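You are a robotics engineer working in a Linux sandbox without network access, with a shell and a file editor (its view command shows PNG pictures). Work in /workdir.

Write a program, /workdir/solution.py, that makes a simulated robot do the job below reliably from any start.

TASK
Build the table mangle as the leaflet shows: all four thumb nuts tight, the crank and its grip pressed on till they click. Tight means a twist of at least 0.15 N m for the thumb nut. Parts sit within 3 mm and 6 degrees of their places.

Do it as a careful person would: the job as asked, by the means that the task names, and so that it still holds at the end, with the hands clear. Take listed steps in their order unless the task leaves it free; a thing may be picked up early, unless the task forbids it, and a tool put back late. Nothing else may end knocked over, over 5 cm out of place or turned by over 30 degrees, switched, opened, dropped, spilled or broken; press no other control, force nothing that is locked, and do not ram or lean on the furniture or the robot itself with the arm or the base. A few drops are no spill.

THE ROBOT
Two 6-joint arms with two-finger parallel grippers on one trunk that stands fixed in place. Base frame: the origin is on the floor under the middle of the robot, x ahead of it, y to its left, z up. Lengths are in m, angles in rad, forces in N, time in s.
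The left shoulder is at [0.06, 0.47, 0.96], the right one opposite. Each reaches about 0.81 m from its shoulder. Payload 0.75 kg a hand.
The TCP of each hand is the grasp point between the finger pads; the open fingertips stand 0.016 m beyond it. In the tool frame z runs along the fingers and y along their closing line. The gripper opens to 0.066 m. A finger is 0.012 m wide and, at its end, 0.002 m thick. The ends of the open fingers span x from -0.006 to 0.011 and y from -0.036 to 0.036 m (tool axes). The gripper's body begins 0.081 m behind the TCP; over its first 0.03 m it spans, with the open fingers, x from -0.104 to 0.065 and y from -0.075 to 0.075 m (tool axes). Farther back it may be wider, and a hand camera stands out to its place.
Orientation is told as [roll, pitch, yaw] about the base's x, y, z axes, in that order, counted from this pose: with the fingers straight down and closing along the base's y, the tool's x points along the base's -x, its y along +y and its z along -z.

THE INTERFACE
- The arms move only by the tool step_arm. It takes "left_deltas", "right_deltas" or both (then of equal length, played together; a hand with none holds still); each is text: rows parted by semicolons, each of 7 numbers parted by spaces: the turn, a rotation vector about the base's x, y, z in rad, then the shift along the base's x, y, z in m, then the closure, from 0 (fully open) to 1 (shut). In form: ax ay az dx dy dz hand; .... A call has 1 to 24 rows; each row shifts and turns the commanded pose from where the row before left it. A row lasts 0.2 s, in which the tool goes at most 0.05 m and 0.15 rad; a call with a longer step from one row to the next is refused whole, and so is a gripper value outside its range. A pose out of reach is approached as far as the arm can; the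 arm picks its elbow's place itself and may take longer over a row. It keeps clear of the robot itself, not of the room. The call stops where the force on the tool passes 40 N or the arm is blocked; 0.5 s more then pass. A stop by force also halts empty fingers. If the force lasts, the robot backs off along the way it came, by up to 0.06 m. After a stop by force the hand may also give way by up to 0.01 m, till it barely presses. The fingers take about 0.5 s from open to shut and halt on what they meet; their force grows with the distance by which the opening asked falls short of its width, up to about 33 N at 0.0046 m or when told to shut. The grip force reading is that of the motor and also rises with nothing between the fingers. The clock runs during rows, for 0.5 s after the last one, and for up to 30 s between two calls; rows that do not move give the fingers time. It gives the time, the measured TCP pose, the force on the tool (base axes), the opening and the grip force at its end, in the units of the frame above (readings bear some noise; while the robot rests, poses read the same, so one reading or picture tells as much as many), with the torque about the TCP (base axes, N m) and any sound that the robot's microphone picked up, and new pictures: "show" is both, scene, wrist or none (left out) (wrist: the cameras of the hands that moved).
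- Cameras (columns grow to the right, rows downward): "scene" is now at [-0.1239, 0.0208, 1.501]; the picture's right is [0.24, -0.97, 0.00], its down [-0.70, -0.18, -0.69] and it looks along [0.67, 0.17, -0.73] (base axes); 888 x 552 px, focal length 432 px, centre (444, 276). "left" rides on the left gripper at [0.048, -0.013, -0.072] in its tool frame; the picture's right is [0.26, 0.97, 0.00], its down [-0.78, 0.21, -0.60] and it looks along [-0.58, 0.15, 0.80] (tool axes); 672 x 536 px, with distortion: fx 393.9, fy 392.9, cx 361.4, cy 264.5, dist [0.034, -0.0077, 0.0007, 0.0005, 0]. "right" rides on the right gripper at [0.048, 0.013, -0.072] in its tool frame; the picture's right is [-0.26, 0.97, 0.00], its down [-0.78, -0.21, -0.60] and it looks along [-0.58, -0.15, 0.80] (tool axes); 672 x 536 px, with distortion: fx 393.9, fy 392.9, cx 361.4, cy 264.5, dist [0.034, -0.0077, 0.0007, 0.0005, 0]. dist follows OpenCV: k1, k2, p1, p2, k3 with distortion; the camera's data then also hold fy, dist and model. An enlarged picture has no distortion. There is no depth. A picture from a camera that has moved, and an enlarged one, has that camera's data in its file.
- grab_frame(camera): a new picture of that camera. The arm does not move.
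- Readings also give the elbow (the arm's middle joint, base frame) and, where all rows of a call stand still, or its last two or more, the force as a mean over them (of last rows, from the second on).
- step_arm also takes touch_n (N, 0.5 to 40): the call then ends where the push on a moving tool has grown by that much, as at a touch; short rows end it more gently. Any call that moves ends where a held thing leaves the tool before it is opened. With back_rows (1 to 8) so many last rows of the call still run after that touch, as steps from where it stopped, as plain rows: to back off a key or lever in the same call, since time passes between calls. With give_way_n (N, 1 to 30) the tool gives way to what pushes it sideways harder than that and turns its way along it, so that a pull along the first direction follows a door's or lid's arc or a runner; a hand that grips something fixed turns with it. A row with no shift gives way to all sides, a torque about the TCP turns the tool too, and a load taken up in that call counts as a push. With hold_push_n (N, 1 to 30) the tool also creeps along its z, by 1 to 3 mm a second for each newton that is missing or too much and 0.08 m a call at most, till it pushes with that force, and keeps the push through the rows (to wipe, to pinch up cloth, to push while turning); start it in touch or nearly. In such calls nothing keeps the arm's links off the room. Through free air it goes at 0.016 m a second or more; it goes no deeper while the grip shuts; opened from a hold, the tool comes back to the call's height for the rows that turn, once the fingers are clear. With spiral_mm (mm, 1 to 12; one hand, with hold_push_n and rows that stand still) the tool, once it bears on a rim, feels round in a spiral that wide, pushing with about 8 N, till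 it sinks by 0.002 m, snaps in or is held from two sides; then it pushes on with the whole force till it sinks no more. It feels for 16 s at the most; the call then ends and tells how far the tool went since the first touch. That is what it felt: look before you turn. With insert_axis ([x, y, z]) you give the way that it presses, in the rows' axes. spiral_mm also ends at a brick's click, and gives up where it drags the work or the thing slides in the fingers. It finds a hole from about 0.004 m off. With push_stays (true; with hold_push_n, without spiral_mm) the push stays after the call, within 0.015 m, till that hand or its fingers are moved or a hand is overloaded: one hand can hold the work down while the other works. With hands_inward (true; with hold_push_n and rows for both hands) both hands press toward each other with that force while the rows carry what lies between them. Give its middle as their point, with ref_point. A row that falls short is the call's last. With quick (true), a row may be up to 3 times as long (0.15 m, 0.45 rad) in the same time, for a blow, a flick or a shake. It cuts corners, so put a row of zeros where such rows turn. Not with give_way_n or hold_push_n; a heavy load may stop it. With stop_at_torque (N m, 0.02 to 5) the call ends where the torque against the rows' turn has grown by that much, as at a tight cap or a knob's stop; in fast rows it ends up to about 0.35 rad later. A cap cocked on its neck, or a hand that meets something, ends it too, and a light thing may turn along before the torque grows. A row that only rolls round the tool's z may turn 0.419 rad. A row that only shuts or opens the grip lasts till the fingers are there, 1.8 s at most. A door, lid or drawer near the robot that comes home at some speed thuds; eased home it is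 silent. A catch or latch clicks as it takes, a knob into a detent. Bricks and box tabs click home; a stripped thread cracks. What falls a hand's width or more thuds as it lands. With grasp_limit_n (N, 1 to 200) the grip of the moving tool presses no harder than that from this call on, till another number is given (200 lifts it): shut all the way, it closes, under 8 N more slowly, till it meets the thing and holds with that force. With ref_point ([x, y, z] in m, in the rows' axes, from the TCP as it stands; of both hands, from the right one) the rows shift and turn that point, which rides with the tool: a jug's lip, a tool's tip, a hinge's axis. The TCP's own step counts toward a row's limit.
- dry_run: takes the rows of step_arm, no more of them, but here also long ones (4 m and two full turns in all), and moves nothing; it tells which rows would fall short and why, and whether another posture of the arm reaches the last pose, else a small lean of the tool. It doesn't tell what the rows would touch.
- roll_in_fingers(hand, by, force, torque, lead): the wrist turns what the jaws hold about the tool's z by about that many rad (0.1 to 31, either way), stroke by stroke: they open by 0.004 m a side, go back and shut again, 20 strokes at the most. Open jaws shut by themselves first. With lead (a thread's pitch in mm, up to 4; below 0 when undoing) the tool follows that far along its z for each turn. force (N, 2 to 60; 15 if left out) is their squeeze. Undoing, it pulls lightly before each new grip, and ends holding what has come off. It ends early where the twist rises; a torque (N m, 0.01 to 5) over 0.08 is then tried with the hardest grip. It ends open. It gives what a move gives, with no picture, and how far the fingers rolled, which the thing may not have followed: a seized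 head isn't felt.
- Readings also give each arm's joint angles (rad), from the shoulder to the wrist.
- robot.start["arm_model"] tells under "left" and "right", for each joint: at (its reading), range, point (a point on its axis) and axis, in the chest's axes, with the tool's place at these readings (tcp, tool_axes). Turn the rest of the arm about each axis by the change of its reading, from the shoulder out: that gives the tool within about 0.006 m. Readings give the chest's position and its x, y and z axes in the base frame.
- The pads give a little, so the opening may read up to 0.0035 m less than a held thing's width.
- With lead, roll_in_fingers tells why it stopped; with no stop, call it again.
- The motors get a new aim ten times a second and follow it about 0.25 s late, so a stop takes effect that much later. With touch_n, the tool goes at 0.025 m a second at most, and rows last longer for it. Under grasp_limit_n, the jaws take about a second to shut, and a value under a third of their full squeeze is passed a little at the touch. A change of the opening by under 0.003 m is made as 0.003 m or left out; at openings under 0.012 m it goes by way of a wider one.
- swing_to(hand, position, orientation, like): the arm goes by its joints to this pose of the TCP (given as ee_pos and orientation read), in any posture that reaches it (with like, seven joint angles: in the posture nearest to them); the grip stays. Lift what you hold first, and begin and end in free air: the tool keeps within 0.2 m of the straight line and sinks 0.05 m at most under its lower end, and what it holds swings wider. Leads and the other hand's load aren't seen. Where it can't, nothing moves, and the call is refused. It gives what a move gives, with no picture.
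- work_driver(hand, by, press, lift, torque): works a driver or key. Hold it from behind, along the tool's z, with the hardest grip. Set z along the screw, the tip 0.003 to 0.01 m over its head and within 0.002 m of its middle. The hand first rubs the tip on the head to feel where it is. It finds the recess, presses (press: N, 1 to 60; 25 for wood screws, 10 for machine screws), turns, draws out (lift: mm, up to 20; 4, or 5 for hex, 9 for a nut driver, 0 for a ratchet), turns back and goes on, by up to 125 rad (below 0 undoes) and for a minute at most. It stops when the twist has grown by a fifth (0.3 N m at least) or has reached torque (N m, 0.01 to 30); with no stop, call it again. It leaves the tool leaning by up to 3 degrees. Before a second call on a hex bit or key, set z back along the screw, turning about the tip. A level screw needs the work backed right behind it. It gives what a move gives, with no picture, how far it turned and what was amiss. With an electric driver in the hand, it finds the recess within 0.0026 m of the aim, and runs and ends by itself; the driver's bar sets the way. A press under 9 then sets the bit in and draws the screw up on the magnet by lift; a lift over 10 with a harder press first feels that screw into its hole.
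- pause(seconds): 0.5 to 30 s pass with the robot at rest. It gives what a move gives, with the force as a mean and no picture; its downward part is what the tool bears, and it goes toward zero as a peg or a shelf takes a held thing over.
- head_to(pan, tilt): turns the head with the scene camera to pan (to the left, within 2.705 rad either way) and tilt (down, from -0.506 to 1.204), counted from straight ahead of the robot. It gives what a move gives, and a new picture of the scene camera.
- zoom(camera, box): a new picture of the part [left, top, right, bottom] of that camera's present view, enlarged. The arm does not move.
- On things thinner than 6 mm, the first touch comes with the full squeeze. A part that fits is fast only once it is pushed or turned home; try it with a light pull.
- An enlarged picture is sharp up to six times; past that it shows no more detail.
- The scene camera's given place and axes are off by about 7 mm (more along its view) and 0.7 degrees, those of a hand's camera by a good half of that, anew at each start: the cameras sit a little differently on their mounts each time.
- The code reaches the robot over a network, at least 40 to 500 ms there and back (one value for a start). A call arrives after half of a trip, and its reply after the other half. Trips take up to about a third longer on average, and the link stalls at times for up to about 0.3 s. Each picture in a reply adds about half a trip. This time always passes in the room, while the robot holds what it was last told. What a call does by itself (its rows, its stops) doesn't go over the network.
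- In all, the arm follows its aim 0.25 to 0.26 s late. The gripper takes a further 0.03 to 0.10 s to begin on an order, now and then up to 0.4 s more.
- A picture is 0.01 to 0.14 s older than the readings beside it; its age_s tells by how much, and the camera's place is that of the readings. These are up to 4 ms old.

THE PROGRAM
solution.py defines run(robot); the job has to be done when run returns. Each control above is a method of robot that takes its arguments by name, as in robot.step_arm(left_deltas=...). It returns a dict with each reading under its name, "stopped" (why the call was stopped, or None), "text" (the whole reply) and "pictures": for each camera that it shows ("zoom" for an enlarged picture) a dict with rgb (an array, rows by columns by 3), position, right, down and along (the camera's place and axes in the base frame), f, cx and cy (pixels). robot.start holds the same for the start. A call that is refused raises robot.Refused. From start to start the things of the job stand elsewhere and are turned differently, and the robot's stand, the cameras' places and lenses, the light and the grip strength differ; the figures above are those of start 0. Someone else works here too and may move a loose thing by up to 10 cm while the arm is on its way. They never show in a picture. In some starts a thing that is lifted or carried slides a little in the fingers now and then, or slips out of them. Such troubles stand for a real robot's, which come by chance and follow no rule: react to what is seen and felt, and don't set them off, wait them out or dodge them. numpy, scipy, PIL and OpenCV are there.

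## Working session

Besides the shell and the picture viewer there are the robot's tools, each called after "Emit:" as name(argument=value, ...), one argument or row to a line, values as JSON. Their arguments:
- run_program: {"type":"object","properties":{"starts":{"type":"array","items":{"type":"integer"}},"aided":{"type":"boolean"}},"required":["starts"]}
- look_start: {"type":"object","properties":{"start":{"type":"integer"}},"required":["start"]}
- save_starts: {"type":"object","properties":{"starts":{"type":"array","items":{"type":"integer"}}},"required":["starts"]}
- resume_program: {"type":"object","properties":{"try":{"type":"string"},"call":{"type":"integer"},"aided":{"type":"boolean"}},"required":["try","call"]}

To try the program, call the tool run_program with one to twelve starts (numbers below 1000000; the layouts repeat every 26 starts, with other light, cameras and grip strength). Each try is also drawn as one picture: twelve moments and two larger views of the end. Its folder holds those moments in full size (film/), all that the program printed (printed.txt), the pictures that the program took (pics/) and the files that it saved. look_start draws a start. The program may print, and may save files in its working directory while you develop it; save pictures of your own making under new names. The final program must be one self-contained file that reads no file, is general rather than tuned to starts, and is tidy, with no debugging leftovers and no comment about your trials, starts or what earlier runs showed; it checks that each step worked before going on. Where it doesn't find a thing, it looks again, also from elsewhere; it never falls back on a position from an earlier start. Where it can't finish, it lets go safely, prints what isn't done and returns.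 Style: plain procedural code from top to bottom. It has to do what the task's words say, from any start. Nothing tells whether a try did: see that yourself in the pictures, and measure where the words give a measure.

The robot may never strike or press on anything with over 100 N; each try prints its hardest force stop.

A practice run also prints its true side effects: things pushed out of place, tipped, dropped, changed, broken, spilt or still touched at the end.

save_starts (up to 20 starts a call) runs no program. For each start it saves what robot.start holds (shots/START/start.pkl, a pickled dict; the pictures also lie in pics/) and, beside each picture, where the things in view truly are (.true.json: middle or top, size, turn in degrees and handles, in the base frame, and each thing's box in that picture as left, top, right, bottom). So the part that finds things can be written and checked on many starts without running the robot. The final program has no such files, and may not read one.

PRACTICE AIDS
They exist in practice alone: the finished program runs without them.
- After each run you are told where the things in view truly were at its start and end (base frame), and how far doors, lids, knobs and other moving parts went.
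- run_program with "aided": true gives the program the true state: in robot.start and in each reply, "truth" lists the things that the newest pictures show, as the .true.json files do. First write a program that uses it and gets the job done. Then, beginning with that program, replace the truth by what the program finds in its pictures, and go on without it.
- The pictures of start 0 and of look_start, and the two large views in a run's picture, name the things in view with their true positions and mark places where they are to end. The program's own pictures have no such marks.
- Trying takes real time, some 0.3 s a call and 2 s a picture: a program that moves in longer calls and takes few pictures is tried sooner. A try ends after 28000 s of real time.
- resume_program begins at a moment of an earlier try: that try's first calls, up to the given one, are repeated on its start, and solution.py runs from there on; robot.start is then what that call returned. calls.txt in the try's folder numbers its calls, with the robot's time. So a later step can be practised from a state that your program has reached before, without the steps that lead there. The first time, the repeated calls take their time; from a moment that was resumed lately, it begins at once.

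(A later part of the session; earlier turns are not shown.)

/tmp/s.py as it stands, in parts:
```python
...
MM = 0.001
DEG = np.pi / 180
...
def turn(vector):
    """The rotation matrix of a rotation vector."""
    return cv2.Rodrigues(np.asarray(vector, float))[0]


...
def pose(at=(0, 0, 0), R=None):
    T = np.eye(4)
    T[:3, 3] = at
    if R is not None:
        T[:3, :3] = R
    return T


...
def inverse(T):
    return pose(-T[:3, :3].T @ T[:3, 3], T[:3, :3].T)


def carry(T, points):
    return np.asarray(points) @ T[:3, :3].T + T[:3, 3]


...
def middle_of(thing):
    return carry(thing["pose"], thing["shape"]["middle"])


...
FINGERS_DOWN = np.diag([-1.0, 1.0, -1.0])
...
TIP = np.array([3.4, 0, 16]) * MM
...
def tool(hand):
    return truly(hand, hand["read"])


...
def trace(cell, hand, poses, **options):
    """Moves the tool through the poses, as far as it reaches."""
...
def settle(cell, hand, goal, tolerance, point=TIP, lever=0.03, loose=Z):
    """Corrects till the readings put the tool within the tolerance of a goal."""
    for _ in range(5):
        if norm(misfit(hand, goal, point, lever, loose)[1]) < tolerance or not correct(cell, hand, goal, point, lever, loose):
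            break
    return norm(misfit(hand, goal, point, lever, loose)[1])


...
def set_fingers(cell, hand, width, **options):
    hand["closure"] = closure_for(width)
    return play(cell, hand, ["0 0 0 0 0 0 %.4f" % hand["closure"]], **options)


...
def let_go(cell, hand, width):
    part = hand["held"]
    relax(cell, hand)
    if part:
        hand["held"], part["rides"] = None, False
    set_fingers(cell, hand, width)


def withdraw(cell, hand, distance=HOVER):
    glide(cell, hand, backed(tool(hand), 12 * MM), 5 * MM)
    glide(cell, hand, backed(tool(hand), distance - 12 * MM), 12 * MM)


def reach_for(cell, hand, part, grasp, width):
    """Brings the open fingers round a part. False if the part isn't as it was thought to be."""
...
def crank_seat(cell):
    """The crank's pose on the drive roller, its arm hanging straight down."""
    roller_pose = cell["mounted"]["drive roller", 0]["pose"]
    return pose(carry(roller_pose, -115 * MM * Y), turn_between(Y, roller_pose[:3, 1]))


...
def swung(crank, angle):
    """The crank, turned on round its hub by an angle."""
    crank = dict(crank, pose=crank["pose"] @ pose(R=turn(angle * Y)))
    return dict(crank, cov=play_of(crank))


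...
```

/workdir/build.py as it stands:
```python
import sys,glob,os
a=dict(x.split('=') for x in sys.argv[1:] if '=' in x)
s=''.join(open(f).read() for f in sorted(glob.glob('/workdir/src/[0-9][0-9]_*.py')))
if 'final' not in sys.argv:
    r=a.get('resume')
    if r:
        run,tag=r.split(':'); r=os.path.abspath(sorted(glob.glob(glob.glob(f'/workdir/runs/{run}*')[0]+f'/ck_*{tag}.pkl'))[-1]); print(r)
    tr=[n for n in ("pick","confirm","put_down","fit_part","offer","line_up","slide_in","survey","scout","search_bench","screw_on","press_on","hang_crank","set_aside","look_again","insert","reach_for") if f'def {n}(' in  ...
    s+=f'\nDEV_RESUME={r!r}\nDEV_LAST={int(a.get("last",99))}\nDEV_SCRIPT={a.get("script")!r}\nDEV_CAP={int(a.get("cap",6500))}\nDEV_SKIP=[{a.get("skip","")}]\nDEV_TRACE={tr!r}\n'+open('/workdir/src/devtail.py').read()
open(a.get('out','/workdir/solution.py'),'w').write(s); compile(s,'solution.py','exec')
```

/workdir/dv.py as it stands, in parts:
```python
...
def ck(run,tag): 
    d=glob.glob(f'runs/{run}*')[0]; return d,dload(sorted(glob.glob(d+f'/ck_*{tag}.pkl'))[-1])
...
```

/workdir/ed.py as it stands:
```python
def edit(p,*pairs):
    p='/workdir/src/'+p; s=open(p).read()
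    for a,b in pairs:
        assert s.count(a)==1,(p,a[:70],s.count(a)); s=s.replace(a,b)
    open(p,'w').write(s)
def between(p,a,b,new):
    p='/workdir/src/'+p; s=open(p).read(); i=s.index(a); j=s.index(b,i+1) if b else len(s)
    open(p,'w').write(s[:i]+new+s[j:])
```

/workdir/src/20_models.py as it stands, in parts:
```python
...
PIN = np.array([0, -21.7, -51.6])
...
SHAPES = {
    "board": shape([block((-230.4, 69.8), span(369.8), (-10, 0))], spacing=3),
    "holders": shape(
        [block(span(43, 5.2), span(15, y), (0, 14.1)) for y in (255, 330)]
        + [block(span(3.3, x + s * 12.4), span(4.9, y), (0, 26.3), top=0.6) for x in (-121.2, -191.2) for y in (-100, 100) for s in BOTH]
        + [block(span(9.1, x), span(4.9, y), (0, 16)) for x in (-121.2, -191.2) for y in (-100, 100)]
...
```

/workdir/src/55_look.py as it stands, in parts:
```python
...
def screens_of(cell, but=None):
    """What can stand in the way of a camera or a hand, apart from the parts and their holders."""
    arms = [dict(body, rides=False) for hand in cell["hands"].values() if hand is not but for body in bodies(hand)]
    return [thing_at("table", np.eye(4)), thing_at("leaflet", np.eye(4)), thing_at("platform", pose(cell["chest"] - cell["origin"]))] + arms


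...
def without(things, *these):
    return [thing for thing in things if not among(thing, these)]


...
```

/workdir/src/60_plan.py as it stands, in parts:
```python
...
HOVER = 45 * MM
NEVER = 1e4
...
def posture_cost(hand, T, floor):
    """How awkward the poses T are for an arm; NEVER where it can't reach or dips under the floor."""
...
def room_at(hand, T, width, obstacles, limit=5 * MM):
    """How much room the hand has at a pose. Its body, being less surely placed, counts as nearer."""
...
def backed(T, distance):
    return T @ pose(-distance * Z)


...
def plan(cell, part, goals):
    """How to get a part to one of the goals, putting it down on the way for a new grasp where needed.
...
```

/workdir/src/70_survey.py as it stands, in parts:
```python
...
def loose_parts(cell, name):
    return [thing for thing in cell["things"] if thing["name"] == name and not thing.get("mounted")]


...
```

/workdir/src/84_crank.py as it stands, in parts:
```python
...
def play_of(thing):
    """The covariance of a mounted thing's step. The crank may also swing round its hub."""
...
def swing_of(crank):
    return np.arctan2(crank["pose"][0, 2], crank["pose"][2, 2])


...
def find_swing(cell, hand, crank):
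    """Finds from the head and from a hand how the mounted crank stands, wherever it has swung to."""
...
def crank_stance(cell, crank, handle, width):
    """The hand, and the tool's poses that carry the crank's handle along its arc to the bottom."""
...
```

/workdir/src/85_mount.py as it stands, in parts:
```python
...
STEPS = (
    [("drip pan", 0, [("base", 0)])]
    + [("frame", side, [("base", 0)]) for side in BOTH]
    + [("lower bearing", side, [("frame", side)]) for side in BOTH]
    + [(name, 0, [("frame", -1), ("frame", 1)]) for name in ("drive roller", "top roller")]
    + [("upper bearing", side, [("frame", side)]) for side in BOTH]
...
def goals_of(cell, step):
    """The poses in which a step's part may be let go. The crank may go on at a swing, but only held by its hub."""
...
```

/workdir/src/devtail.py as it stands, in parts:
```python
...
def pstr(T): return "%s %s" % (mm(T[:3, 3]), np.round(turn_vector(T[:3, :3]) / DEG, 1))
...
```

```bash
cd /workdir && cat src/85_mount.py src/99_run.py; cat src/devtail.py
```

```text
# ---------------------------------------------------------------- the leaflet's steps

# The part, the side (and the stud) it goes to, and the parts that guide it.
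STEPS = (
    [("drip pan", 0, [("base", 0)])]
    + [("frame", side, [("base", 0)]) for side in BOTH]
    + [("lower bearing", side, [("frame", side)]) for side in BOTH]
    + [(name, 0, [("frame", -1), ("frame", 1)]) for name in ("drive roller", "top roller")]
    + [("upper bearing", side, [("frame", side)]) for side in BOTH]
    + [("buffer", side, [("frame", side), ("upper bearing", side)]) for side in BOTH]
    + [("top bar", 0, [("frame", -1), ("frame", 1)])]
    + [("thumb nut", (side, stud), [("frame", side), ("top bar", 0)]) for stud in (1, -1) for side in BOTH]
    + [("crank", 0, [("drive roller", 0)]), ("grip", 0, [("crank", 0)])])

# In mm: how high a part sits on the frames, how far over its seat it enters its guides, where it is
# lined up anew on the way in, and how far over its seat it may be let go, the hand having no room lower down.
HEIGHTS = {"lower bearing": 36, "drive roller": 59.9, "top roller": 99.9, "upper bearing": 101.1, "buffer": 123.9, "top bar": 143}
DEPTHS = {"drip pan": 20, "frame": 20, "lower bearing": 107, "drive roller": 91, "top roller": 51, "upper bearing": 42, "buffer": 19,
          "top bar": 15, "thumb nut": 7.2, "crank": 18, "grip": 24.3}
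HALTS = {"drip pan": [8, 3], "drive roller": [24], "top roller": [6], "buffer": [11.5]}
SHORTS = {"lower bearing": (36, 44, 54, 0), "upper bearing": (0, 9, 13, 18), "thumb nut": (5.5,)}
PUSH_FITS = ("crank", "grip")


def seat_of(cell, step):
    """Where a step's part belongs, going by the parts that guide it, and the way out of that seat."""
    name, place, guides = step
    poses = [cell["mounted"][guide]["pose"] for guide in guides]
    if name in ("drip pan", "frame"):
        return poses[0] @ spot(0, 95 * place, 16.2), Z
    if name == "thumb nut":
        return poses[0] @ spot(24 * place[1], 0, 150.8), poses[0][:3, 2]
    if name == "crank":
        return crank_seat(cell), -poses[0][:3, 1]
    if name == "grip":
        return pose(carry(poses[0], PIN * MM), turn_between(Y, poses[0][:3, 1])), -poses[0][:3, 1]
    if place:
        return poses[0] @ spot(0, 0, HEIGHTS[name]), poses[0][:3, 2]
    right, left = (carry(T, 145 * MM * Z) for T in poses)
    return pose((right + left) / 2 * [1, 1, 0] + (16.2 + HEIGHTS[name]) * MM * Z, turn_between(Y, unit((left - right) * [1, 1, 0]))), Z


def goals_of(cell, step):
    """The poses in which a step's part may be let go. The crank may go on at a swing, but only held by its hub."""
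    name, depth = step[0], DEPTHS[step[0]]
    seat, way = seat_of(cell, step)
    turns = KINDS[name]["same"] + ([turn(np.pi * Z) @ R for R in KINDS[name]["same"]] if name == "top roller" else [])
    turns = [(R, 0) for R in turns] + [(turn(side * swing * DEG * Y), 1 + swing / 120) for side in BOTH for swing in range(15, 140, 15) if name == "crank"]
    return [{"pose": pose(way * short * MM) @ seat @ pose(R=R), "way": way, "travel": (depth - short + 25) * MM, "cost": cost + 0.04 * short,
             "short": short * MM, "turn": pose(R=R), "width": 20 * MM * (name == "crank")} for R, cost in turns for short in SHORTS.get(name, [0])]


def height_over(cell, step, part):
    seat, way = seat_of(cell, step)
    return (part["pose"][:3, 3] - seat[:3, 3]) @ way


def aim_for(cell, hand, step, goal, height):
    """The tool's pose that puts the held part so high over its seat."""
    seat, way = seat_of(cell, step)
    return pose(way * height + hand["held"].get("allowance", 0) + goal.get("dither", 0)) @ seat @ goal["turn"] @ inverse(hand["grasp"])


def guides_of(cell, step):
    return [cell["mounted"][guide] for guide in step[2]]


def line_up(cell, hand, step, goal, height, tolerance, attempts):
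    """Brings the held part in line with its seat, so high over it. False if the part is lost."""
    lever = np.clip(hand["held"]["shape"]["radius"], 0.03, 0.1)
    for attempt in range(attempts):
        target, mouth, way = aim_for(cell, hand, step, goal, height), hand["grasp"][:3, 3], seat_of(cell, step)[1]
        if norm(misfit(hand, target, mouth, lever, way)[1]) < tolerance + attempt * 0.12 * MM + 0.004 * lever:
            break
        settle(cell, hand, target, 0.8 * tolerance + 0.003 * lever, mouth, lever, way)
        if not still_held(cell, hand, guides_of(cell, step)):
            return False
    return True


def offer(cell, hand, step, goal):
    """Brings the held part to just outside its seat's mouth. False if the part is lost."""
    for gap, tolerance in ((12, 4), (3, 0.6)):
        height = (DEPTHS[step[0]] + gap) * MM
        glide(cell, hand, aim_for(cell, hand, step, goal, height), 6 * MM)
        if not still_held(cell, hand, guides_of(cell, step)) or not line_up(cell, hand, step, goal, height, tolerance * MM, 6):
            return False
    return True


def off_line(cell, step, part):
    """How far the part's mouth lies to the side of the way into its seat."""
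    seat, way = seat_of(cell, step)
    return norm(np.cross(part["pose"][:3, 3] - seat[:3, 3], way))


def rub(cell, hand, step, goal, height, radius):
    """Circles the held part round its aim while it bears lightly on a rim, so that it finds the mouth."""
    way, T = seat_of(cell, step)[1], aim_for(cell, hand, step, goal, height)
    shifts = [turn(way * 4 * np.pi * share) @ unit(np.cross(way, X)) * radius * min(1, 3 * share, 8 - 8 * share) for share in np.linspace(0, 1, 21)]
    trace(cell, hand, [pose(shift) @ T for shift in shifts], contact=True)


def slide_to(cell, hand, step, goal, height):
    """Slides the held part in to a height. Where it catches, it is circled, or eased off and tried a little to one side."""
    part, way = hand["held"], seat_of(cell, step)[1]
    pace = 2.5 * MM if height > (DEPTHS[step[0]] - 8) * MM or step[0] in PUSH_FITS else 5 * MM
    for attempt in range(4):
        now = height_over(cell, step, part)
        if attempt % 2:
            rub(cell, hand, step, goal, now - 2.5 * MM, (1 + 0.5 * attempt) * MM)
        elif attempt:
            goal["tries"] = goal.get("tries", 0) + 1
            goal["dither"] = turn(way * 2.4 * goal["tries"]) @ unit(np.cross(way, X)) * min(0.4 * goal["tries"], 1.2) * MM
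            glide(cell, hand, pose(way * 3 * MM) @ tool(hand), 2.5 * MM, contact=True)
            if not still_held(cell, hand, guides_of(cell, step)) or not line_up(cell, hand, step, goal, now + 2.5 * MM, 0.6 * MM, 3):
                return False
        glide(cell, hand, aim_for(cell, hand, step, goal, max(height, now - 10 * MM) - attempt * MM if attempt else height), pace, contact=True)
        if attempt and height_over(cell, step, part) < now - 6 * MM and now - 10 * MM > height:
            glide(cell, hand, aim_for(cell, hand, step, goal, height), pace, contact=True)
        relax(cell, hand)
        if not still_held(cell, hand, guides_of(cell, step)):
            return False
        in_line = off_line(cell, step, part) < (1.3 if step[0] == "thumb nut" else 4.5) * MM
        if height_over(cell, step, part) < height + 4 * MM and in_line or "snap" in cell["sounds"]:
            return True
    return False


def press_on(cell, hand, step):
    """Presses the held part home, harder and harder, till it clicks. False if it doesn't."""
    for force in range(3, 34, 3):
        if "snap" in cell["sounds"] or push(cell, hand, -force * seat_of(cell, step)[1], hand["held"]["pose"][:3, 3])["stopped"]:
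            break
    relax(cell, hand)
    return "snap" in cell["sounds"]


def slide_in(cell, hand, step, goal):
    """Slides the held part from its seat's mouth to where it is to be let go. False if it catches."""
    name, halts = step[0], [halt * MM for halt in HALTS.get(step[0], [])]
    end = MM if name in PUSH_FITS else goal["short"] - 1.5 * MM
    cell["sounds"] = ""
    for height in [h for h in [(DEPTHS[name] - 7) * MM] + halts if h > end] + [end]:
        if not slide_to(cell, hand, step, goal, height):
            return name == "buffer" and bool(hand["held"]) and height_over(cell, step, hand["held"]) < 6 * MM
        if name == "grip" and height > end:
            find_swing(cell, hand, cell["mounted"]["crank", 0])
            if off_line(cell, step, hand["held"]) > 4.5 * MM:
                return False
        if height in halts and not line_up(cell, hand, step, goal, height, 0.9 * MM, 2):
            return False
    if name == "thumb nut":
        orbit(cell, hand, hand["held"], 0.7, MM)
    return name not in PUSH_FITS or press_on(cell, hand, step)


def insert(cell, hand, step, goal):
    """Takes the held part to its seat and into it. False if it is lost or doesn't go in."""
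    part, guides, depth = hand["held"], guides_of(cell, step), DEPTHS[step[0]]
    for guide in guides:
        guide["cov"] = play_of(guide)
    q = reachable(hand, aim_for(cell, hand, step, goal, (depth + 25) * MM))
    if q is None or not travel(cell, hand, q) or not still_held(cell, hand, guides):
        return False
    for _ in range(2):
        if step[0] == "grip":
            find_swing(cell, hand, guides[0])
        if not offer(cell, hand, step, goal):
            return False
        if slide_in(cell, hand, step, goal):
            return True
        if hand["held"]:
            glide(cell, hand, pose(seat_of(cell, step)[1] * ((depth + 12) * MM - height_over(cell, step, part))) @ tool(hand), 5 * MM)
        if not hand["held"] or not still_held(cell, hand, guides):
            return False
    return False


def misplacement(cell, step, part):
    """The shift and the angle between a part and its seat."""
    seat, name = seat_of(cell, step)[0], step[0]
    seat = seat @ pose(R=turn(swing_of(part) * Y)) if name == "crank" else seat
    turns = [np.eye(3)] + [turn(np.pi * Z)] * (name == "top roller")
    return middle_of(part) - carry(seat, part["shape"]["middle"]), min(turn_apart(name, part["pose"][:3, :3], seat[:3, :3] @ R) for R in turns)


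def seated(cell, step, part):
    """Whether a part that was let go sits well enough to go on. Pan and top roller have play, and are to lie in its middle."""
    (shift, angle), name = misplacement(cell, step, part), step[0]
    part["checks"] = part.get("checks", 0) + 1
    if name == "thumb nut":
        return norm(shift[:2]) < 2.5 * MM and shift[2] < 9 * MM and angle < 10 * DEG
    if name == "buffer":
        shift[2] = max(0.0, shift[2] - 4 * MM)
    if name in ("drip pan", "top roller") and part["checks"] < 5:
        part["allowance"] = np.clip(part.get("allowance", 0) - 0.6 * shift * [name == "drip pan", 1, 0], -2.5 * MM, 2.5 * MM)
        if norm(shift[:2]) > 1.8 * MM if name == "drip pan" else abs(shift[1]) > 1.2 * MM:
            return False
    return name in PUSH_FITS or (norm(shift) < 2.5 * MM and angle < 5 * DEG if part["checks"] < 3 else norm(shift) < 4.5 * MM and angle < 8 * DEG)


def find_in_seat(cell, hand, step, part):
    """Finds where on its way into the seat a part that was let go has stopped. False if the pictures don't show it there."""
    if part["name"] == "crank":
        find_swing(cell, hand, part)
        return part["score"] > 0.25
    view, way = look(cell, hand, [part]), seat_of(cell, step)[1]
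    if view and part["score"] < 0.5:
        others = without(cell["things"], part) + bodies(hand, T=tool(hand))[:2]
        fits = [search(view, [dict(part, pose=pose(way * height * MM) @ part["pose"])], others) for height in np.arange(4, DEPTHS[step[0]] + 4, 4)]
        best = max(fits, key=lambda fit: fit["score"])
        if best["score"] > max(0.45, part["score"] + 0.15):
            part.update(pose=best["things"][0]["pose"], score=best["score"])
    if part["name"] in LONG_PARTS or view is None or part["score"] < 0.35:
        inspect(cell, [part])
    return part["score"] > 0.25


def fit_part(cell, hand, step, goal):
    """Puts the held part into its seat, lets go and checks how it sits."""
    part, name = hand["held"], step[0]
    if not insert(cell, hand, step, goal):
        return False
    let_go(cell, hand, opening_for(hand, tool(hand), hand["pinch"], obstacles_for(cell, hand))[0])
    seat, way = seat_of(cell, step)
    if name in ("drip pan", "top roller"):
        part.update(pose=pose(misplacement(cell, step, part)[0] * [1, 1, 0]) @ seat, cov=spread((1.2, 1.5, 1), 0.8))
    elif name == "crank":
        part.update(swung(dict(part, pose=seat), swing_of(part)), mounted=True)
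    else:
        part.update(pose=pose(way * 6 * MM * (name == "thumb nut")) @ seat, cov=spread(0.8, 0.8) + np.pad(np.outer(way, way), (0, 3)) * (2 * MM) ** 2)
    withdraw(cell, hand)
    if not find_in_seat(cell, hand, step, part) and name not in PUSH_FITS:
        forget(cell, part)
        return False
    part["mounted"] = seated(cell, step, part)
    if part["mounted"] and name == "thumb nut" and not screw_on(cell, part) and not screw_on(cell, part):
        part["mounted"] = height_over(cell, step, part) < 4.8 * MM
    if part["mounted"]:
        part["cov"] = play_of(part)
        cell["mounted"][step[:2]] = part
    part["astray"] = not part["mounted"]
    return part["mounted"]


def do_step(cell, step):
    """Fetches a step's part and mounts it, trying again where something goes amiss."""
    name, setbacks = step[0], 0
    if name == "grip":
        hang_crank(cell, 10 * DEG)
    for _ in range(24):
        holder = next((hand for hand in cell["hands"].values() if hand["held"]), None)
        if not loose_parts(cell, name):
            search_bench(cell, name)
        parts = [holder["held"]] if holder else [part for part in loose_parts(cell, name) if part.get("astray")] or loose_parts(cell, name)
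        routes = [(route, part) for part in parts for route in [plan(cell, part, goals_of(cell, step))] if route]
        route, part = min(routes, key=lambda option: option[0]["cost"] + option[1]["leaning"], default=(None, None))
        if route and not holder:
            pick(cell, part, route)
        elif route and "turn" not in route["stop"]:
            put_down(cell, holder, route["stop"]["pose"])
        elif route and fit_part(cell, holder, step, route["stop"]):
            return True
        else:
            setbacks += 1
            if setbacks > 5:
                break
            if holder and holder["held"] and (not route or setbacks == 3):
                set_aside(cell, holder)
            elif not route:
                look_again(cell, parts)
    return False


def finish(cell):
    """Hangs the crank, goes back to nuts that didn't get tight and looks the mangle over. Gives what is amiss."""
    crank, parts = cell["mounted"]["crank", 0], [cell["mounted"][step[:2]] for step in STEPS[:-1]]
    forget(cell, cell["mounted"]["grip", 0])
    crank["shape"] = SHAPES["crank with grip"]
    find_swing(cell, min(cell["hands"].values(), key=lambda hand: norm(tool(hand)[:3, 3] - middle_of(crank))), crank)
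    amiss = ["the crank doesn't hang down"] * (not hang_crank(cell, 3 * DEG))
    amiss += ["a thumb nut isn't tight" for nut in parts if not nut.get("tight", True) and not screw_on(cell, nut)]
    inspect(cell, parts)
    for step, part in zip(STEPS, parts):
        shift, angle = misplacement(cell, step, part)
        amiss += ["the %s seems to sit off its place" % step[0]] * bool(norm(shift) > 3 * MM or angle > 6 * DEG)
    return amiss


def run(robot):
    cell = set_up(robot)
    if cell is None:
        print("Not done: the bench wasn't found, so nothing is mounted.")
        return
    for index, step in enumerate(STEPS):
        if not do_step(cell, step):
            amiss = ["the %s isn't mounted" % later[0] for later in STEPS[index:]]
            break
    else:
        amiss = finish(cell)
    for hand in cell["hands"].values():
        if hand["held"]:
            set_aside(cell, hand)
        park(cell, hand)
    print("Not done: %s." % "; ".join(amiss) if amiss else "The mangle is built.")


# ================= DEV ONLY =================
import pickle, time, traceback, copy
from PIL import Image, ImageDraw
np.set_printoptions(precision=1, suppress=True, linewidth=220)
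DEV = {"calls": 0, "time": 0, "depth": 0, "moves": [], "n": 0, "last": None, "t0": time.time()}
def dlog(*a):
    with open("log.txt", "a") as f: print("%4d %4.0f %s" % (DEV["calls"], DEV["time"], " " * DEV["depth"]), *a, file=f)
class Counted:
    def __init__(s, robot): s.r, s.start, s.Refused = robot, robot.start, robot.Refused
    def __getattr__(s, name):
        def call(**kw):
            if time.time() - DEV["t0"] > DEV_CAP: raise RuntimeError("time cap")
            r = getattr(s.r, name)(**kw); DEV["calls"] += 1; DEV["time"] = r.get("time", DEV["time"]); DEV["last"] = r
            if r.get("stopped"): dlog("STOPPED", name, r["stopped"])
            extra = [l for l in r.get("text", "").split("\n") if l and not l.startswith(("time", "left", "right", "chest", "head pan", "stopped", "stops so far"))]
            if extra and name not in ("grab_frame", "zoom"): dlog("TEXT", name, " | ".join(extra)[:400])
            return r
        return call
def strip(cell):
    shapes = {id(v): k for k, v in SHAPES.items()}
    class P(pickle.Pickler):
        def persistent_id(s, o): return shapes.get(id(o)) if isinstance(o, dict) else "robot" if isinstance(o, Counted) else None
    return P
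def dsave(cell, tag, **more):
    with open("ck_%04d_%s.pkl" % (DEV["calls"], tag), "wb") as f: strip(cell)(f).dump(dict(more, cell=cell, calls=DEV["calls"]))
def dload(path, robot=None):
    class U(pickle.Unpickler):
        def persistent_load(s, k): return robot if k == "robot" else SHAPES[k]
    return U(open(path, "rb")).load()
def mm(v): return np.round(np.asarray(v) * 1000, 1)
def pstr(T): return "%s %s" % (mm(T[:3, 3]), np.round(turn_vector(T[:3, :3]) / DEG, 1))
def wrap(name, before=None, after=None):
    inner = globals()[name]
    def outer(*a, **k):
        c = before(*a, **k) if before else None
        DEV["depth"] += 1; t = time.process_time()
        try: r = inner(*a, **k)
        finally: DEV["depth"] -= 1
        if after: after(r, c, time.process_time() - t, *a, **k)
        return r
    globals()[name] = outer
def draw(view, things, others, name):
    im = Image.fromarray(view["rgb"]); d = ImageDraw.Draw(im); pts, _, _, own = visible_edges(view, things, others, 5.0)
    for (u, v), o in zip(project(view, pts)[0], own): d.point([(u + .5, v + .5), (u + 1.5, v + .5)], fill=(255, 0, 255) if things[o].get("rides") else (0, 255, 255))
    im.save(name, quality=88)
def _look(r, c, t, cell, hand, focus=()):
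    if r is None: return dlog("look", hand["side"], "LOST")
    s = step_of(tool(hand) @ inverse(c[0]), c[0][:3, 3]); held = hand["held"]; txt = ""
    if held:
        g = step_of(hand["grasp"] @ inverse(c[1]), carry(c[1], held["shape"]["middle"])); txt = "| held %.2f/%d %s %s" % (held["score"], held["count"], mm(g[:3]), g[3:] / DEG)
    for f, p in zip(focus, c[2]):
        g = step_of(f["pose"] @ inverse(p), middle_of(f)); txt += " | %s %.2f/%d %s %s" % (f["name"][:9], f["score"], f["count"], mm(g[:3]), g[3:] / DEG)
    dlog("look", hand["side"][0], "%.1fs" % t, mm(s[:3]), s[3:] / DEG, txt)
    os.makedirs("ov", exist_ok=True); draw(r, cell["things"] + bodies(hand, T=tool(hand))[:2], screens_of(cell, hand), "ov/%04d.jpg" % DEV["calls"])
wrap("look", lambda cell, hand, focus=(): (tool(hand), hand.get("grasp"), [f["pose"] for f in focus]), _look)
def _follow(r, c, t, cell, hand, path, contact=False, **k):
    DEV["moves"].append(dict(c, side=hand["side"], path=np.array(path), end=hand["q"].copy(), contact=contact, call=DEV["calls"], read=hand["read"], held=hand["held"] and hand["held"]["name"]))
    A, B = links(hand, path[-1])[2], links(hand, hand["q"])[2]
    if len(path) > 1 or contact: dlog("move", hand["side"][0], len(path), "by", mm(A[:3, 3] - links(hand, c["q"])[2][:3, 3]), "miss", mm(B[:3, 3] - A[:3, 3]), "F", r[hand["side"] + "_contact_force"], "C" * contact)
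wrap("follow", lambda cell, hand, *a, **k: dict(q=hand["q"].copy(), aim=hand["aim"].copy(), way=hand["way"].copy(), fr=friction_of(hand, hand["q"])), _follow)
wrap("settle", lambda cell, hand, goal, tol, point=TIP, lever=0.03, loose=Z: (DEV["calls"], misfit(hand, goal, point, lever, loose)[1]), lambda r, c, t, *a, **k: dlog("settle", mm(c[1]), "->", mm(r), "in", DEV["calls"] - c[0]))
wrap("plan", None, lambda r, c, t, cell, part, goals: dlog("plan", part["name"], pstr(part["pose"]), "%.1fs" % t, r and "%s cost %.1f n%d w%.0f z@pick %s z@stop %s %s" % (
    r["hand"]["side"], r["cost"], r["stretches"], r["width"] * 1000, np.round((part["pose"] @ r["grasp"])[:3, 2] * 10), np.round((r["stop"]["pose"] @ r["grasp"])[:3, 2] * 10), "goal" if "turn" in r["stop"] else mm(r["stop"]["pose"][:3, 3]))))
def _found(r, c, t, views, things, screens):
    for x in things[c:]: dlog("found", x["name"], pstr(x["pose"]), "r%.2f" % x["rating"], "lean" * x["leaning"])
    dlog("find %.1fs missing" % t, missing(things))
wrap("find_parts", lambda v, things, s: len(things), _found)
wrap("set_fingers", None, lambda r, c, t, cell, hand, w, **k: dlog("fingers", mm(w), "->", mm(hand["width"]), r[hand["side"] + "_gripper_force"]))
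wrap("calibrate_mount", lambda cell, hand: hand["mount"], lambda r, c, t, cell, hand: dlog("mount", r, pstr(inverse(c) @ hand["mount"])))
for _n in DEV_TRACE:
    wrap(_n, (lambda n: lambda *a, **k: dlog(n.upper()))(_n), (lambda n: lambda r, c, t, *a, **k: dlog(n, "=", r if not isinstance(r, dict) else "dict") if r is not None else None)(_n))
wrap("seated", None, lambda r, c, t, cell, step, part: dlog("seated", r, pstr(part["pose"]), "seat", pstr(seat_of(cell, step)[0])))
wrap("watch_nut", None, lambda r, c, t, cell, hand, nut: dlog("watch", r and mm(r), "in tool", mm(carry(inverse(tool(hand)) @ nut["pose"], 7.5 * MM * Z))))
wrap("wrench", None, lambda r, c, t, *a: dlog("wrench %.2f" % r))
wrap("orbit", None, lambda r, c, t, cell, hand, *a: dlog("orbit tw %.2f w %.1f" % (-hand["wrench"][3:] @ hand["read"][:3, 2], hand["width"] * 1000), np.round(hand["wrench"][:3])))
wrap("turning_stance", None, lambda r, c, t, cell, nut: dlog("stance", r[0] and (r[0]["side"], round(np.degrees(np.arccos(-r[1][2, 2]))))))
wrap("push", None, lambda r, c, t, cell, hand, f, p: dlog("push %.0f" % norm(f), mm(tool(hand)[:3, 3]), np.round(hand["wrench"][:3]), cell["sounds"]))
wrap("slide_to", None, lambda r, c, t, cell, hand, step, goal, h: dlog("slide_to", mm(h), r, hand["held"] and mm((inverse(seat_of(cell, step)[0]) @ hand["held"]["pose"])[:3, 3])))
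wrap("inspect", lambda cell, parts: [p["pose"] for p in parts], lambda r, c, t, cell, parts: [dlog("inspect", p["name"], "%.2f" % p["score"], mm(middle_of(p) - carry(T, p["shape"]["middle"])), "at", mm(middle_of(p))) for p, T in zip(parts, c)])
def _swing(r, c, t, cell, hand, crank):
    dlog("swing %.1f -> %.1f %.2f %.1fs" % (c, swing_of(crank) / DEG, crank["score"], t), "hub", mm(crank["pose"][:3, 3]), "base", pstr(cell["mounted"]["base", 0]["pose"]))
    draw(DEV["head"], cell["things"], screens_of(cell), "ov/%04d.jpg" % (DEV["calls"] - 1))
wrap("find_swing", lambda cell, hand, crank: swing_of(crank) / DEG, _swing)
wrap("mangle_view", None, lambda r, c, t, *a: DEV.update(head=r))
wrap("rub", None, lambda r, c, t, cell, hand, step, *a: dlog("rub", mm((inverse(seat_of(cell, step)[0]) @ hand["held"]["pose"])[:3, 3])))
def run(robot):
    robot = Counted(robot); first = 0; cell = None
    try:
        if DEV_RESUME:
            ck = dload(DEV_RESUME, robot); cell, first, DEV["calls"] = ck["cell"], ck["index"], ck["calls"]; cell.setdefault("sounds", ""); cell["mounted"].setdefault(("base", 0), cell["things"][2])
        else:
            cell = set_up(robot)
        dlog("origin", mm(cell["origin"]))
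        if DEV_SCRIPT: return exec(open("/workdir/" + DEV_SCRIPT).read(), dict(globals(), cell=cell, robot=robot))
        for index in range(first, min(DEV_LAST, len(STEPS))):
            if index in DEV_SKIP: continue
            dsave(cell, "s%02d" % index, index=index); DEV["index"] = index; dlog("=== STEP", index, STEPS[index][:2], "real %.0f cpu %.0f" % (time.time() - DEV["t0"], time.process_time()))
            if not do_step(cell, STEPS[index]):
                print("Not done from", index, STEPS[index][:2]); break
        else:
            dsave(cell, "s%02d" % (index + 1), index=index + 1)
            if index + 1 == len(STEPS): print("AMISS", finish(cell))
        if not any(hand["held"] for hand in cell["hands"].values()):
            for hand in cell["hands"].values(): park(cell, hand)
    except Exception as e:
        dlog(traceback.format_exc()); print("CRASH", repr(e)[:200])
    finally:
        dlog("END real %.0f cpu %.0f" % (time.time() - DEV["t0"], time.process_time())); pickle.dump(DEV["moves"], open("moves.pkl", "wb"))
        if cell: dsave(cell, "end", index=DEV.get("index", 0))
```

```bash
cd /workdir && cat dv.py && cat > w17.py <<'E'
from dv import *
d,c=ck('028_start4','s17'); cell=c['cell']; crank=cell['mounted']['crank',0]
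hanging=dict(crank,pose=crank_seat(cell))
sh={k:h['shoulder'].copy() for k,h in cell['hands'].items()}
print(sh, pstr(hanging['pose']) if 'pstr' in globals() else hanging['pose'])
obstacles=without(cell["things"], crank) + screens_of(cell)[:3]
print([ (t['name'], np.round(middle_of(t)*1000)) for t in obstacles])
hand=cell['hands']['right']
handle=(PIN-15*Y)*MM; width=7.8*MM
for sw in (-90,-45,0,45,90):
  st=swung(hanging,sw*DEG)
  print('swing',sw, np.round(carry(st['pose'],handle)*1000))
  for tilt in np.arange(0,91,15)*DEG:
    row=[]
    for lean in np.arange(-60,61,20)*DEG:
        R = turn(lean * Y) @ turn(tilt * X) @ turn(np.pi / 2 * Z) @ FINGERS_DOWN
        T=pose(carry(st["pose"], handle) + R @ (4 * MM * Z - TIP), R)
        pc=posture_cost(hand,np.array([T,backed(T,HOVER)]),0).max()
        row.append('%5.1f/%5.1f'%(min(pc,99),room_at(hand,T,width+10*MM,obstacles+[st])*1000))
    print(round(tilt/DEG),' '.join(row))
E
python w17.py
```

```text
from dev import *
import time
os.system('python build.py out=/tmp/s.py'); V={}; exec(open('/tmp/s.py').read(),V); globals().update({k:v for k,v in V.items() if k[0]!='_'})
def ck(run,tag): 
    d=glob.glob(f'runs/{run}*')[0]; return d,dload(sorted(glob.glob(d+f'/ck_*{tag}.pkl'))[-1])
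def pics(d): return sorted(glob.glob(d+'/pics/*.png'),key=lambda f:int(os.path.basename(f).split('_')[0]))
{'left': array([-0.5,  0.3,  0.2]), 'right': array([-0.5, -0.6,  0.2])} [   0.5 -114.2   76.4] [ 0.1  0.  -0. ]
[('board', array([-80.,   0.,  -5.])), ('holders', array([-79.,  -5.,  13.])), ('base', array([ 0.,  0., 20.])), ('top roller', array([ -0.,  -1., 116.])), ('frame', array([ 0., 94., 96.])), ('frame', array([  0., -96.,  96.])), ('top bar', array([  0.,  -1., 173.])), ('drive roller', array([ 1., -9., 77.])), ('drip pan', array([ 0., -3., 25.])), ('buffer', array([  1., -97., 152.])), ('buffer', array([  0.,  95., 151.])), ('grip', array([-105., -286.,   11.])), ('thumb nut', array([ 25.,  94., 176.])), ('thumb nut', array([-24.,  94., 176.])), ('thumb nut', array([-24., -97., 176.])), ('thumb nut', array([ 25., -97., 176.])), ('lower bearing', array([  0., -95.,  63.])), ('lower bearing', array([ 0., 94., 64.])), ('upper bearing', array([ -0.,  94., 134.])), ('upper bearing', array([  1., -95., 133.])), ('table', array([ 47.,   0., -25.])), ('leaflet', array([150., -14., 139.])), ('platform', array([-583., -147.,  144.]))]
swing -90 [  52. -151.   76.]
0   1.2/ -2.5  99.0/ -1.0  99.0/-1000.0  99.0/-1000.0  99.0/-1000.0  99.0/-1000.0  99.0/-1000.0
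15   0.8/ -0.2   0.4/ -3.1  99.0/ -1.8  99.0/-1000.0  99.0/-1000.0  99.0/-1000.0  99.0/-1000.0
30   1.6/  4.1   2.0/  2.9   0.5/  3.0  99.0/-1000.0  99.0/-1000.0  99.0/-1000.0  99.0/-1000.0
45  99.0/-1000.0  99.0/  5.0   0.6/  3.7   3.2/ -2.1  99.0/-1000.0  99.0/-1000.0  99.0/-1000.0
60   1.8/  5.0  99.0/-1000.0   1.0/  1.5   1.3/ -2.9  99.0/-1000.0  99.0/-1000.0  99.0/-1000.0
75  99.0/  1.2  99.0/-1000.0   1.9/ -0.2  99.0/ -3.2  99.0/-1000.0  99.0/-1000.0  99.0/-1000.0
90  99.0/-1000.0  99.0/-1000.0  99.0/-1000.0  99.0/-1000.0  99.0/-1000.0  99.0/-1000.0  99.0/-1000.0
swing -45 [  37. -151.   40.]
0   0.9/ -3.4  99.0/ -1.6  99.0/-1000.0  99.0/-1000.0  99.0/-1000.0  99.0/-1000.0  99.0/-1000.0
15   0.8/ -0.7   0.4/ -5.0   2.3/ -5.8  99.0/-1000.0  99.0/-1000.0  99.0/-1000.0  99.0/-1000.0
30  99.0/ -0.5  99.0/  2.9   0.3/  1.7  99.0/-1000.0  99.0/-1000.0  99.0/-1000.0  99.0/-1000.0
45  99.0/-1000.0  99.0/-1000.0   0.7/  5.0   1.4/ -1.1  99.0/-1000.0  99.0/-1000.0  99.0/-1000.0
60  99.0/ -1.8  99.0/-1000.0   1.3/  1.9   0.9/ -2.0  99.0/-1000.0  99.0/-1000.0  99.0/-1000.0
75  99.0/ -1.7  99.0/-1000.0  99.0/ -0.6  99.0/ -2.4  99.0/-1000.0  99.0/-1000.0  99.0/-1000.0
90  99.0/-1000.0  99.0/-1000.0  99.0/-1000.0  99.0/-1000.0  99.0/-1000.0  99.0/-1000.0  99.0/-1000.0
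swing 0 [   1. -151.   25.]
0  99.0/ -0.8   0.6/ -0.9  99.0/-1000.0  99.0/-1000.0  99.0/-1000.0  99.0/-1000.0  99.0/-1000.0
15  99.0/ -1.9   0.4/  3.7   0.1/ -0.3  99.0/-1000.0  99.0/-1000.0  99.0/-1000.0  99.0/-1000.0
30  99.0/ -2.0  99.0/  5.0   0.5/  3.0   0.9/  1.6  99.0/-1000.0  99.0/-1000.0  99.0/-1000.0
45  99.0/-1000.0  99.0/ -0.7   1.0/  5.0   0.5/  5.0  99.0/-1000.0  99.0/-1000.0  99.0/-1000.0
60  99.0/ -4.9  99.0/ -1.5   2.2/  2.3   0.9/  4.2  99.0/  2.3  99.0/-1000.0  99.0/-1000.0
75  99.0/ -5.0  99.0/-1000.0  99.0/ -2.0  99.0/ -1.3  99.0/ -2.0  99.0/-1000.0  99.0/-1000.0
90  99.0/-1000.0  99.0/-1000.0  99.0/-1000.0  99.0/-1000.0  99.0/-1000.0  99.0/-1000.0  99.0/-1000.0
swing 45 [ -36. -151.   40.]
0   0.7/  2.6   0.3/  1.6   1.6/  0.2  99.0/-1000.0  99.0/-1000.0  99.0/-1000.0  99.0/-1000.0
15   0.8/  2.8   0.4/  5.0   0.1/  4.1   1.9/ -5.8  99.0/-1000.0  99.0/-1000.0  99.0/-1000.0
30  99.0/ -0.5   2.1/  5.0   0.7/  5.0   0.2/  2.9  99.0/  1.7  99.0/-1000.0  99.0/-1000.0
45  99.0/-1000.0   3.1/  5.0   1.3/  5.0   0.5/  5.0   0.5/  5.0  99.0/-1000.0  99.0/-1000.0
60  99.0/ -1.8  99.0/ -1.3  99.0/  5.0   0.9/  5.0   0.9/  5.0  99.0/ -1.3  99.0/-1000.0
75  99.0/ -1.7  99.0/ -1.9  99.0/-1000.0  99.0/  0.1  99.0/ -0.6  99.0/ -1.9  99.0/-1000.0
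90  99.0/ -4.9  99.0/-1000.0  99.0/-1000.0  99.0/ -1.9  99.0/ -2.0  99.0/ -5.0  99.0/ -4.9
swing 90 [ -51. -151.   76.]
0   0.7/  5.0   0.3/  3.3   1.0/  1.6  99.0/-1000.0  99.0/-1000.0  99.0/-1000.0  99.0/-1000.0
15   0.8/  5.0   0.4/  5.0   0.1/  5.0   1.0/  3.8  99.0/-1000.0  99.0/-1000.0  99.0/-1000.0
30   1.2/  5.0   2.0/  5.0   0.5/  5.0   0.2/  5.0   2.3/  2.7  99.0/-1000.0  99.0/-1000.0
45  99.0/-1000.0   3.4/  5.0   1.3/  5.0   0.5/  5.0   0.5/  5.0   2.8/  5.0  99.0/-1000.0
60   2.7/  1.2   2.7/  5.0   2.5/  5.0   0.9/  5.0   0.9/  5.0   1.0/  5.0  99.0/  5.0
75  99.0/  1.2   3.3/  0.8  99.0/-1000.0   1.5/  5.0   1.3/  5.0   1.4/  5.0  99.0/  1.2
90  99.0/ -1.6  99.0/-1000.0  99.0/-1000.0   2.7/  5.0   1.9/  5.0  99.0/ -0.2  99.0/ -1.6
```

```bash
cd /workdir && python - <<'E'
from ed import *
between('src/84_crank.py','def crank_stance(','    return abs(swing_of(crank)) <= tolerance\n','''def crank_stance(cell, crank, handle, width):
    """A hand, the crank's poses along its arc toward the bottom, and the tool's poses that carry its handle there."""
    obstacles, swing = without(cell["things"], crank) + screens_of(cell)[:3], swing_of(crank)
    for part_way, room in ((1, 2.5 * MM), (0.5, 2.5 * MM), (1, MM), (0.5, MM), (0.25, MM)):
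        stages, options = [swung(crank, -share * swing) for share in np.linspace(0, part_way, 3 + int(part_way * abs(swing) / 0.1))], []
        for hand in cell["hands"].values():
            for lean in np.arange(-70, 61, 5) * DEG:
                for tilt in np.arange(0, 71, 7) * DEG:
                    R = turn(lean * Y) @ turn(tilt * X) @ turn(np.pi / 2 * Z) @ FINGERS_DOWN
                    poses = np.array([pose(carry(stage["pose"], handle) + R @ (4 * MM * Z - TIP), R) for stage in stages])
                    options.append((posture_cost(hand, np.r_[poses, backed(poses[[0, -1]], HOVER)], 0).max() + abs(tilt - 0.5), hand, poses))
        for cost, hand, poses in sorted(options, key=lambda option: option[0]):
            if cost < NEVER and all(room_at(hand, T, width + 8 * MM, obstacles + [stage]) > room for T, stage in zip(poses, stages)):
                return hand, stages, poses
    return None, None, None


def hang_crank(cell, tolerance):
    """Turns the crank by its pin, or by its grip, till its arm points straight down. False if it doesn't get there."""
    crank = cell["mounted"]["crank", 0]
    handle, width = ((PIN - 26 * Y) * MM, 22 * MM) if ("grip", 0) in cell["mounted"] else ((PIN - 17 * Y) * MM, 7.8 * MM)
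    for _ in range(5):
        hand, stages, poses = crank_stance(cell, crank, handle, width) if abs(swing_of(crank)) > tolerance else (None, None, None)
        if hand is None:
            break
        crank["cov"] = play_of(crank)
        if reach_for(cell, hand, crank, inverse(crank["pose"]) @ poses[0], width):
            opening, start = hand["width"], carry(crank["pose"], handle)
            angles = np.linspace(0, swing_of(stages[-1]) - swing_of(crank), len(stages))[1:]
            set_fingers(cell, hand, width - 3 * MM)
            arc = [pose(carry(swung(crank, angle)["pose"], handle) - start) @ tool(hand) for angle in angles]
            trace(cell, hand, arc, contact=True)
            settle(cell, hand, arc[-1], 0.8 * MM, TIP, 0.005, Y)
            let_go(cell, hand, opening)
            crank.update(swung(crank, angles[-1]))
            withdraw(cell, hand)
        find_swing(cell, hand, crank)
''')
E
tail -8 src/84_crank.py
cat > w16.py <<'E'
from dv import *
d,c=ck('028_start4','s17'); cell=c['cell']; hand=cell['hands']['right']; crank=cell['mounted']['crank',0]
hanging=dict(crank,pose=crank_seat(cell))
sh={k:h['shoulder'].copy() for k,h in cell['hands'].items()}
for dx,dy in ((.05,0),(.15,0),(.15,-.05),(0,.15),(.05,.15),(0,-.05),(.1,.1)):
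    for k,h in cell['hands'].items(): h['shoulder']=sh[k]-[dx-.05,dy,0]
    out=[]
    for sw,hd,w,shp in ((-135,17,7.8,'crank'),(-90,17,7.8,'crank'),(-45,17,7.8,'crank'),(90,17,7.8,'crank'),(135,17,7.8,'crank'),(10,26,22,'crank with grip'),(-10,26,22,'crank with grip')):
        t=time.time(); h,st,poses=crank_stance(cell,swung(dict(hanging,shape=SHAPES[shp]),sw*DEG),(PIN-hd*Y)*MM,w*MM)
        out.append(h and '%d>%d %s %s %.0fs'%(sw,round(swing_of(st[-1])/DEG),h['side'][0],np.round(poses[0][:3,2]*10).astype(int),time.time()-t))
    g=loose_parts(cell,'grip')[0]; rr=[]
    for sw in (0,45,90,-45):
        crank['pose']=swung(hanging,sw*DEG)['pose'];  r=plan(cell,g,goals_of(cell,STEPS[17])); rr.append(r and (sw,r['hand']['side'][0],round(float(r['cost']),1),r['stretches']))
    print(dx,dy,out,'\n   ',rr)
E
python w16.py
```

```text
            arc = [pose(carry(swung(crank, -share * swing)["pose"], handle) - start) @ tool(hand) for share in np.linspace(0, 1, len(poses))[1:]]
            trace(cell, hand, arc, contact=True)
            settle(cell, hand, arc[-1], 0.8 * MM, TIP, 0.005, Y)
            let_go(cell, hand, opening)
            crank.update(swung(crank, -swing))
            withdraw(cell, hand)
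        find_swing(cell, hand, crank)
    return abs(swing_of(crank)) <= toleranceTraceback (most recent call last):
  File "<stdin>", line 2, in <module>
  File "/workdir/ed.py", line 7, in between
    p='/workdir/src/'+p; s=open(p).read(); i=s.index(a); j=s.index(b,i+1) if b else len(s)
                           ~~~~^^^
FileNotFoundError: [Errno 2] No such file or directory: '/workdir/src/src/84_crank.py'
Traceback (most recent call last):
  File "/workdir/w16.py", line 9, in <module>
    t=time.time(); h,st,poses=crank_stance(cell,swung(dict(hanging,shape=SHAPES[shp]),sw*DEG),(PIN-hd*Y)*MM,w*MM)
                   ^^^^^^^^^^
ValueError: not enough values to unpack (expected 3, got 2)
```

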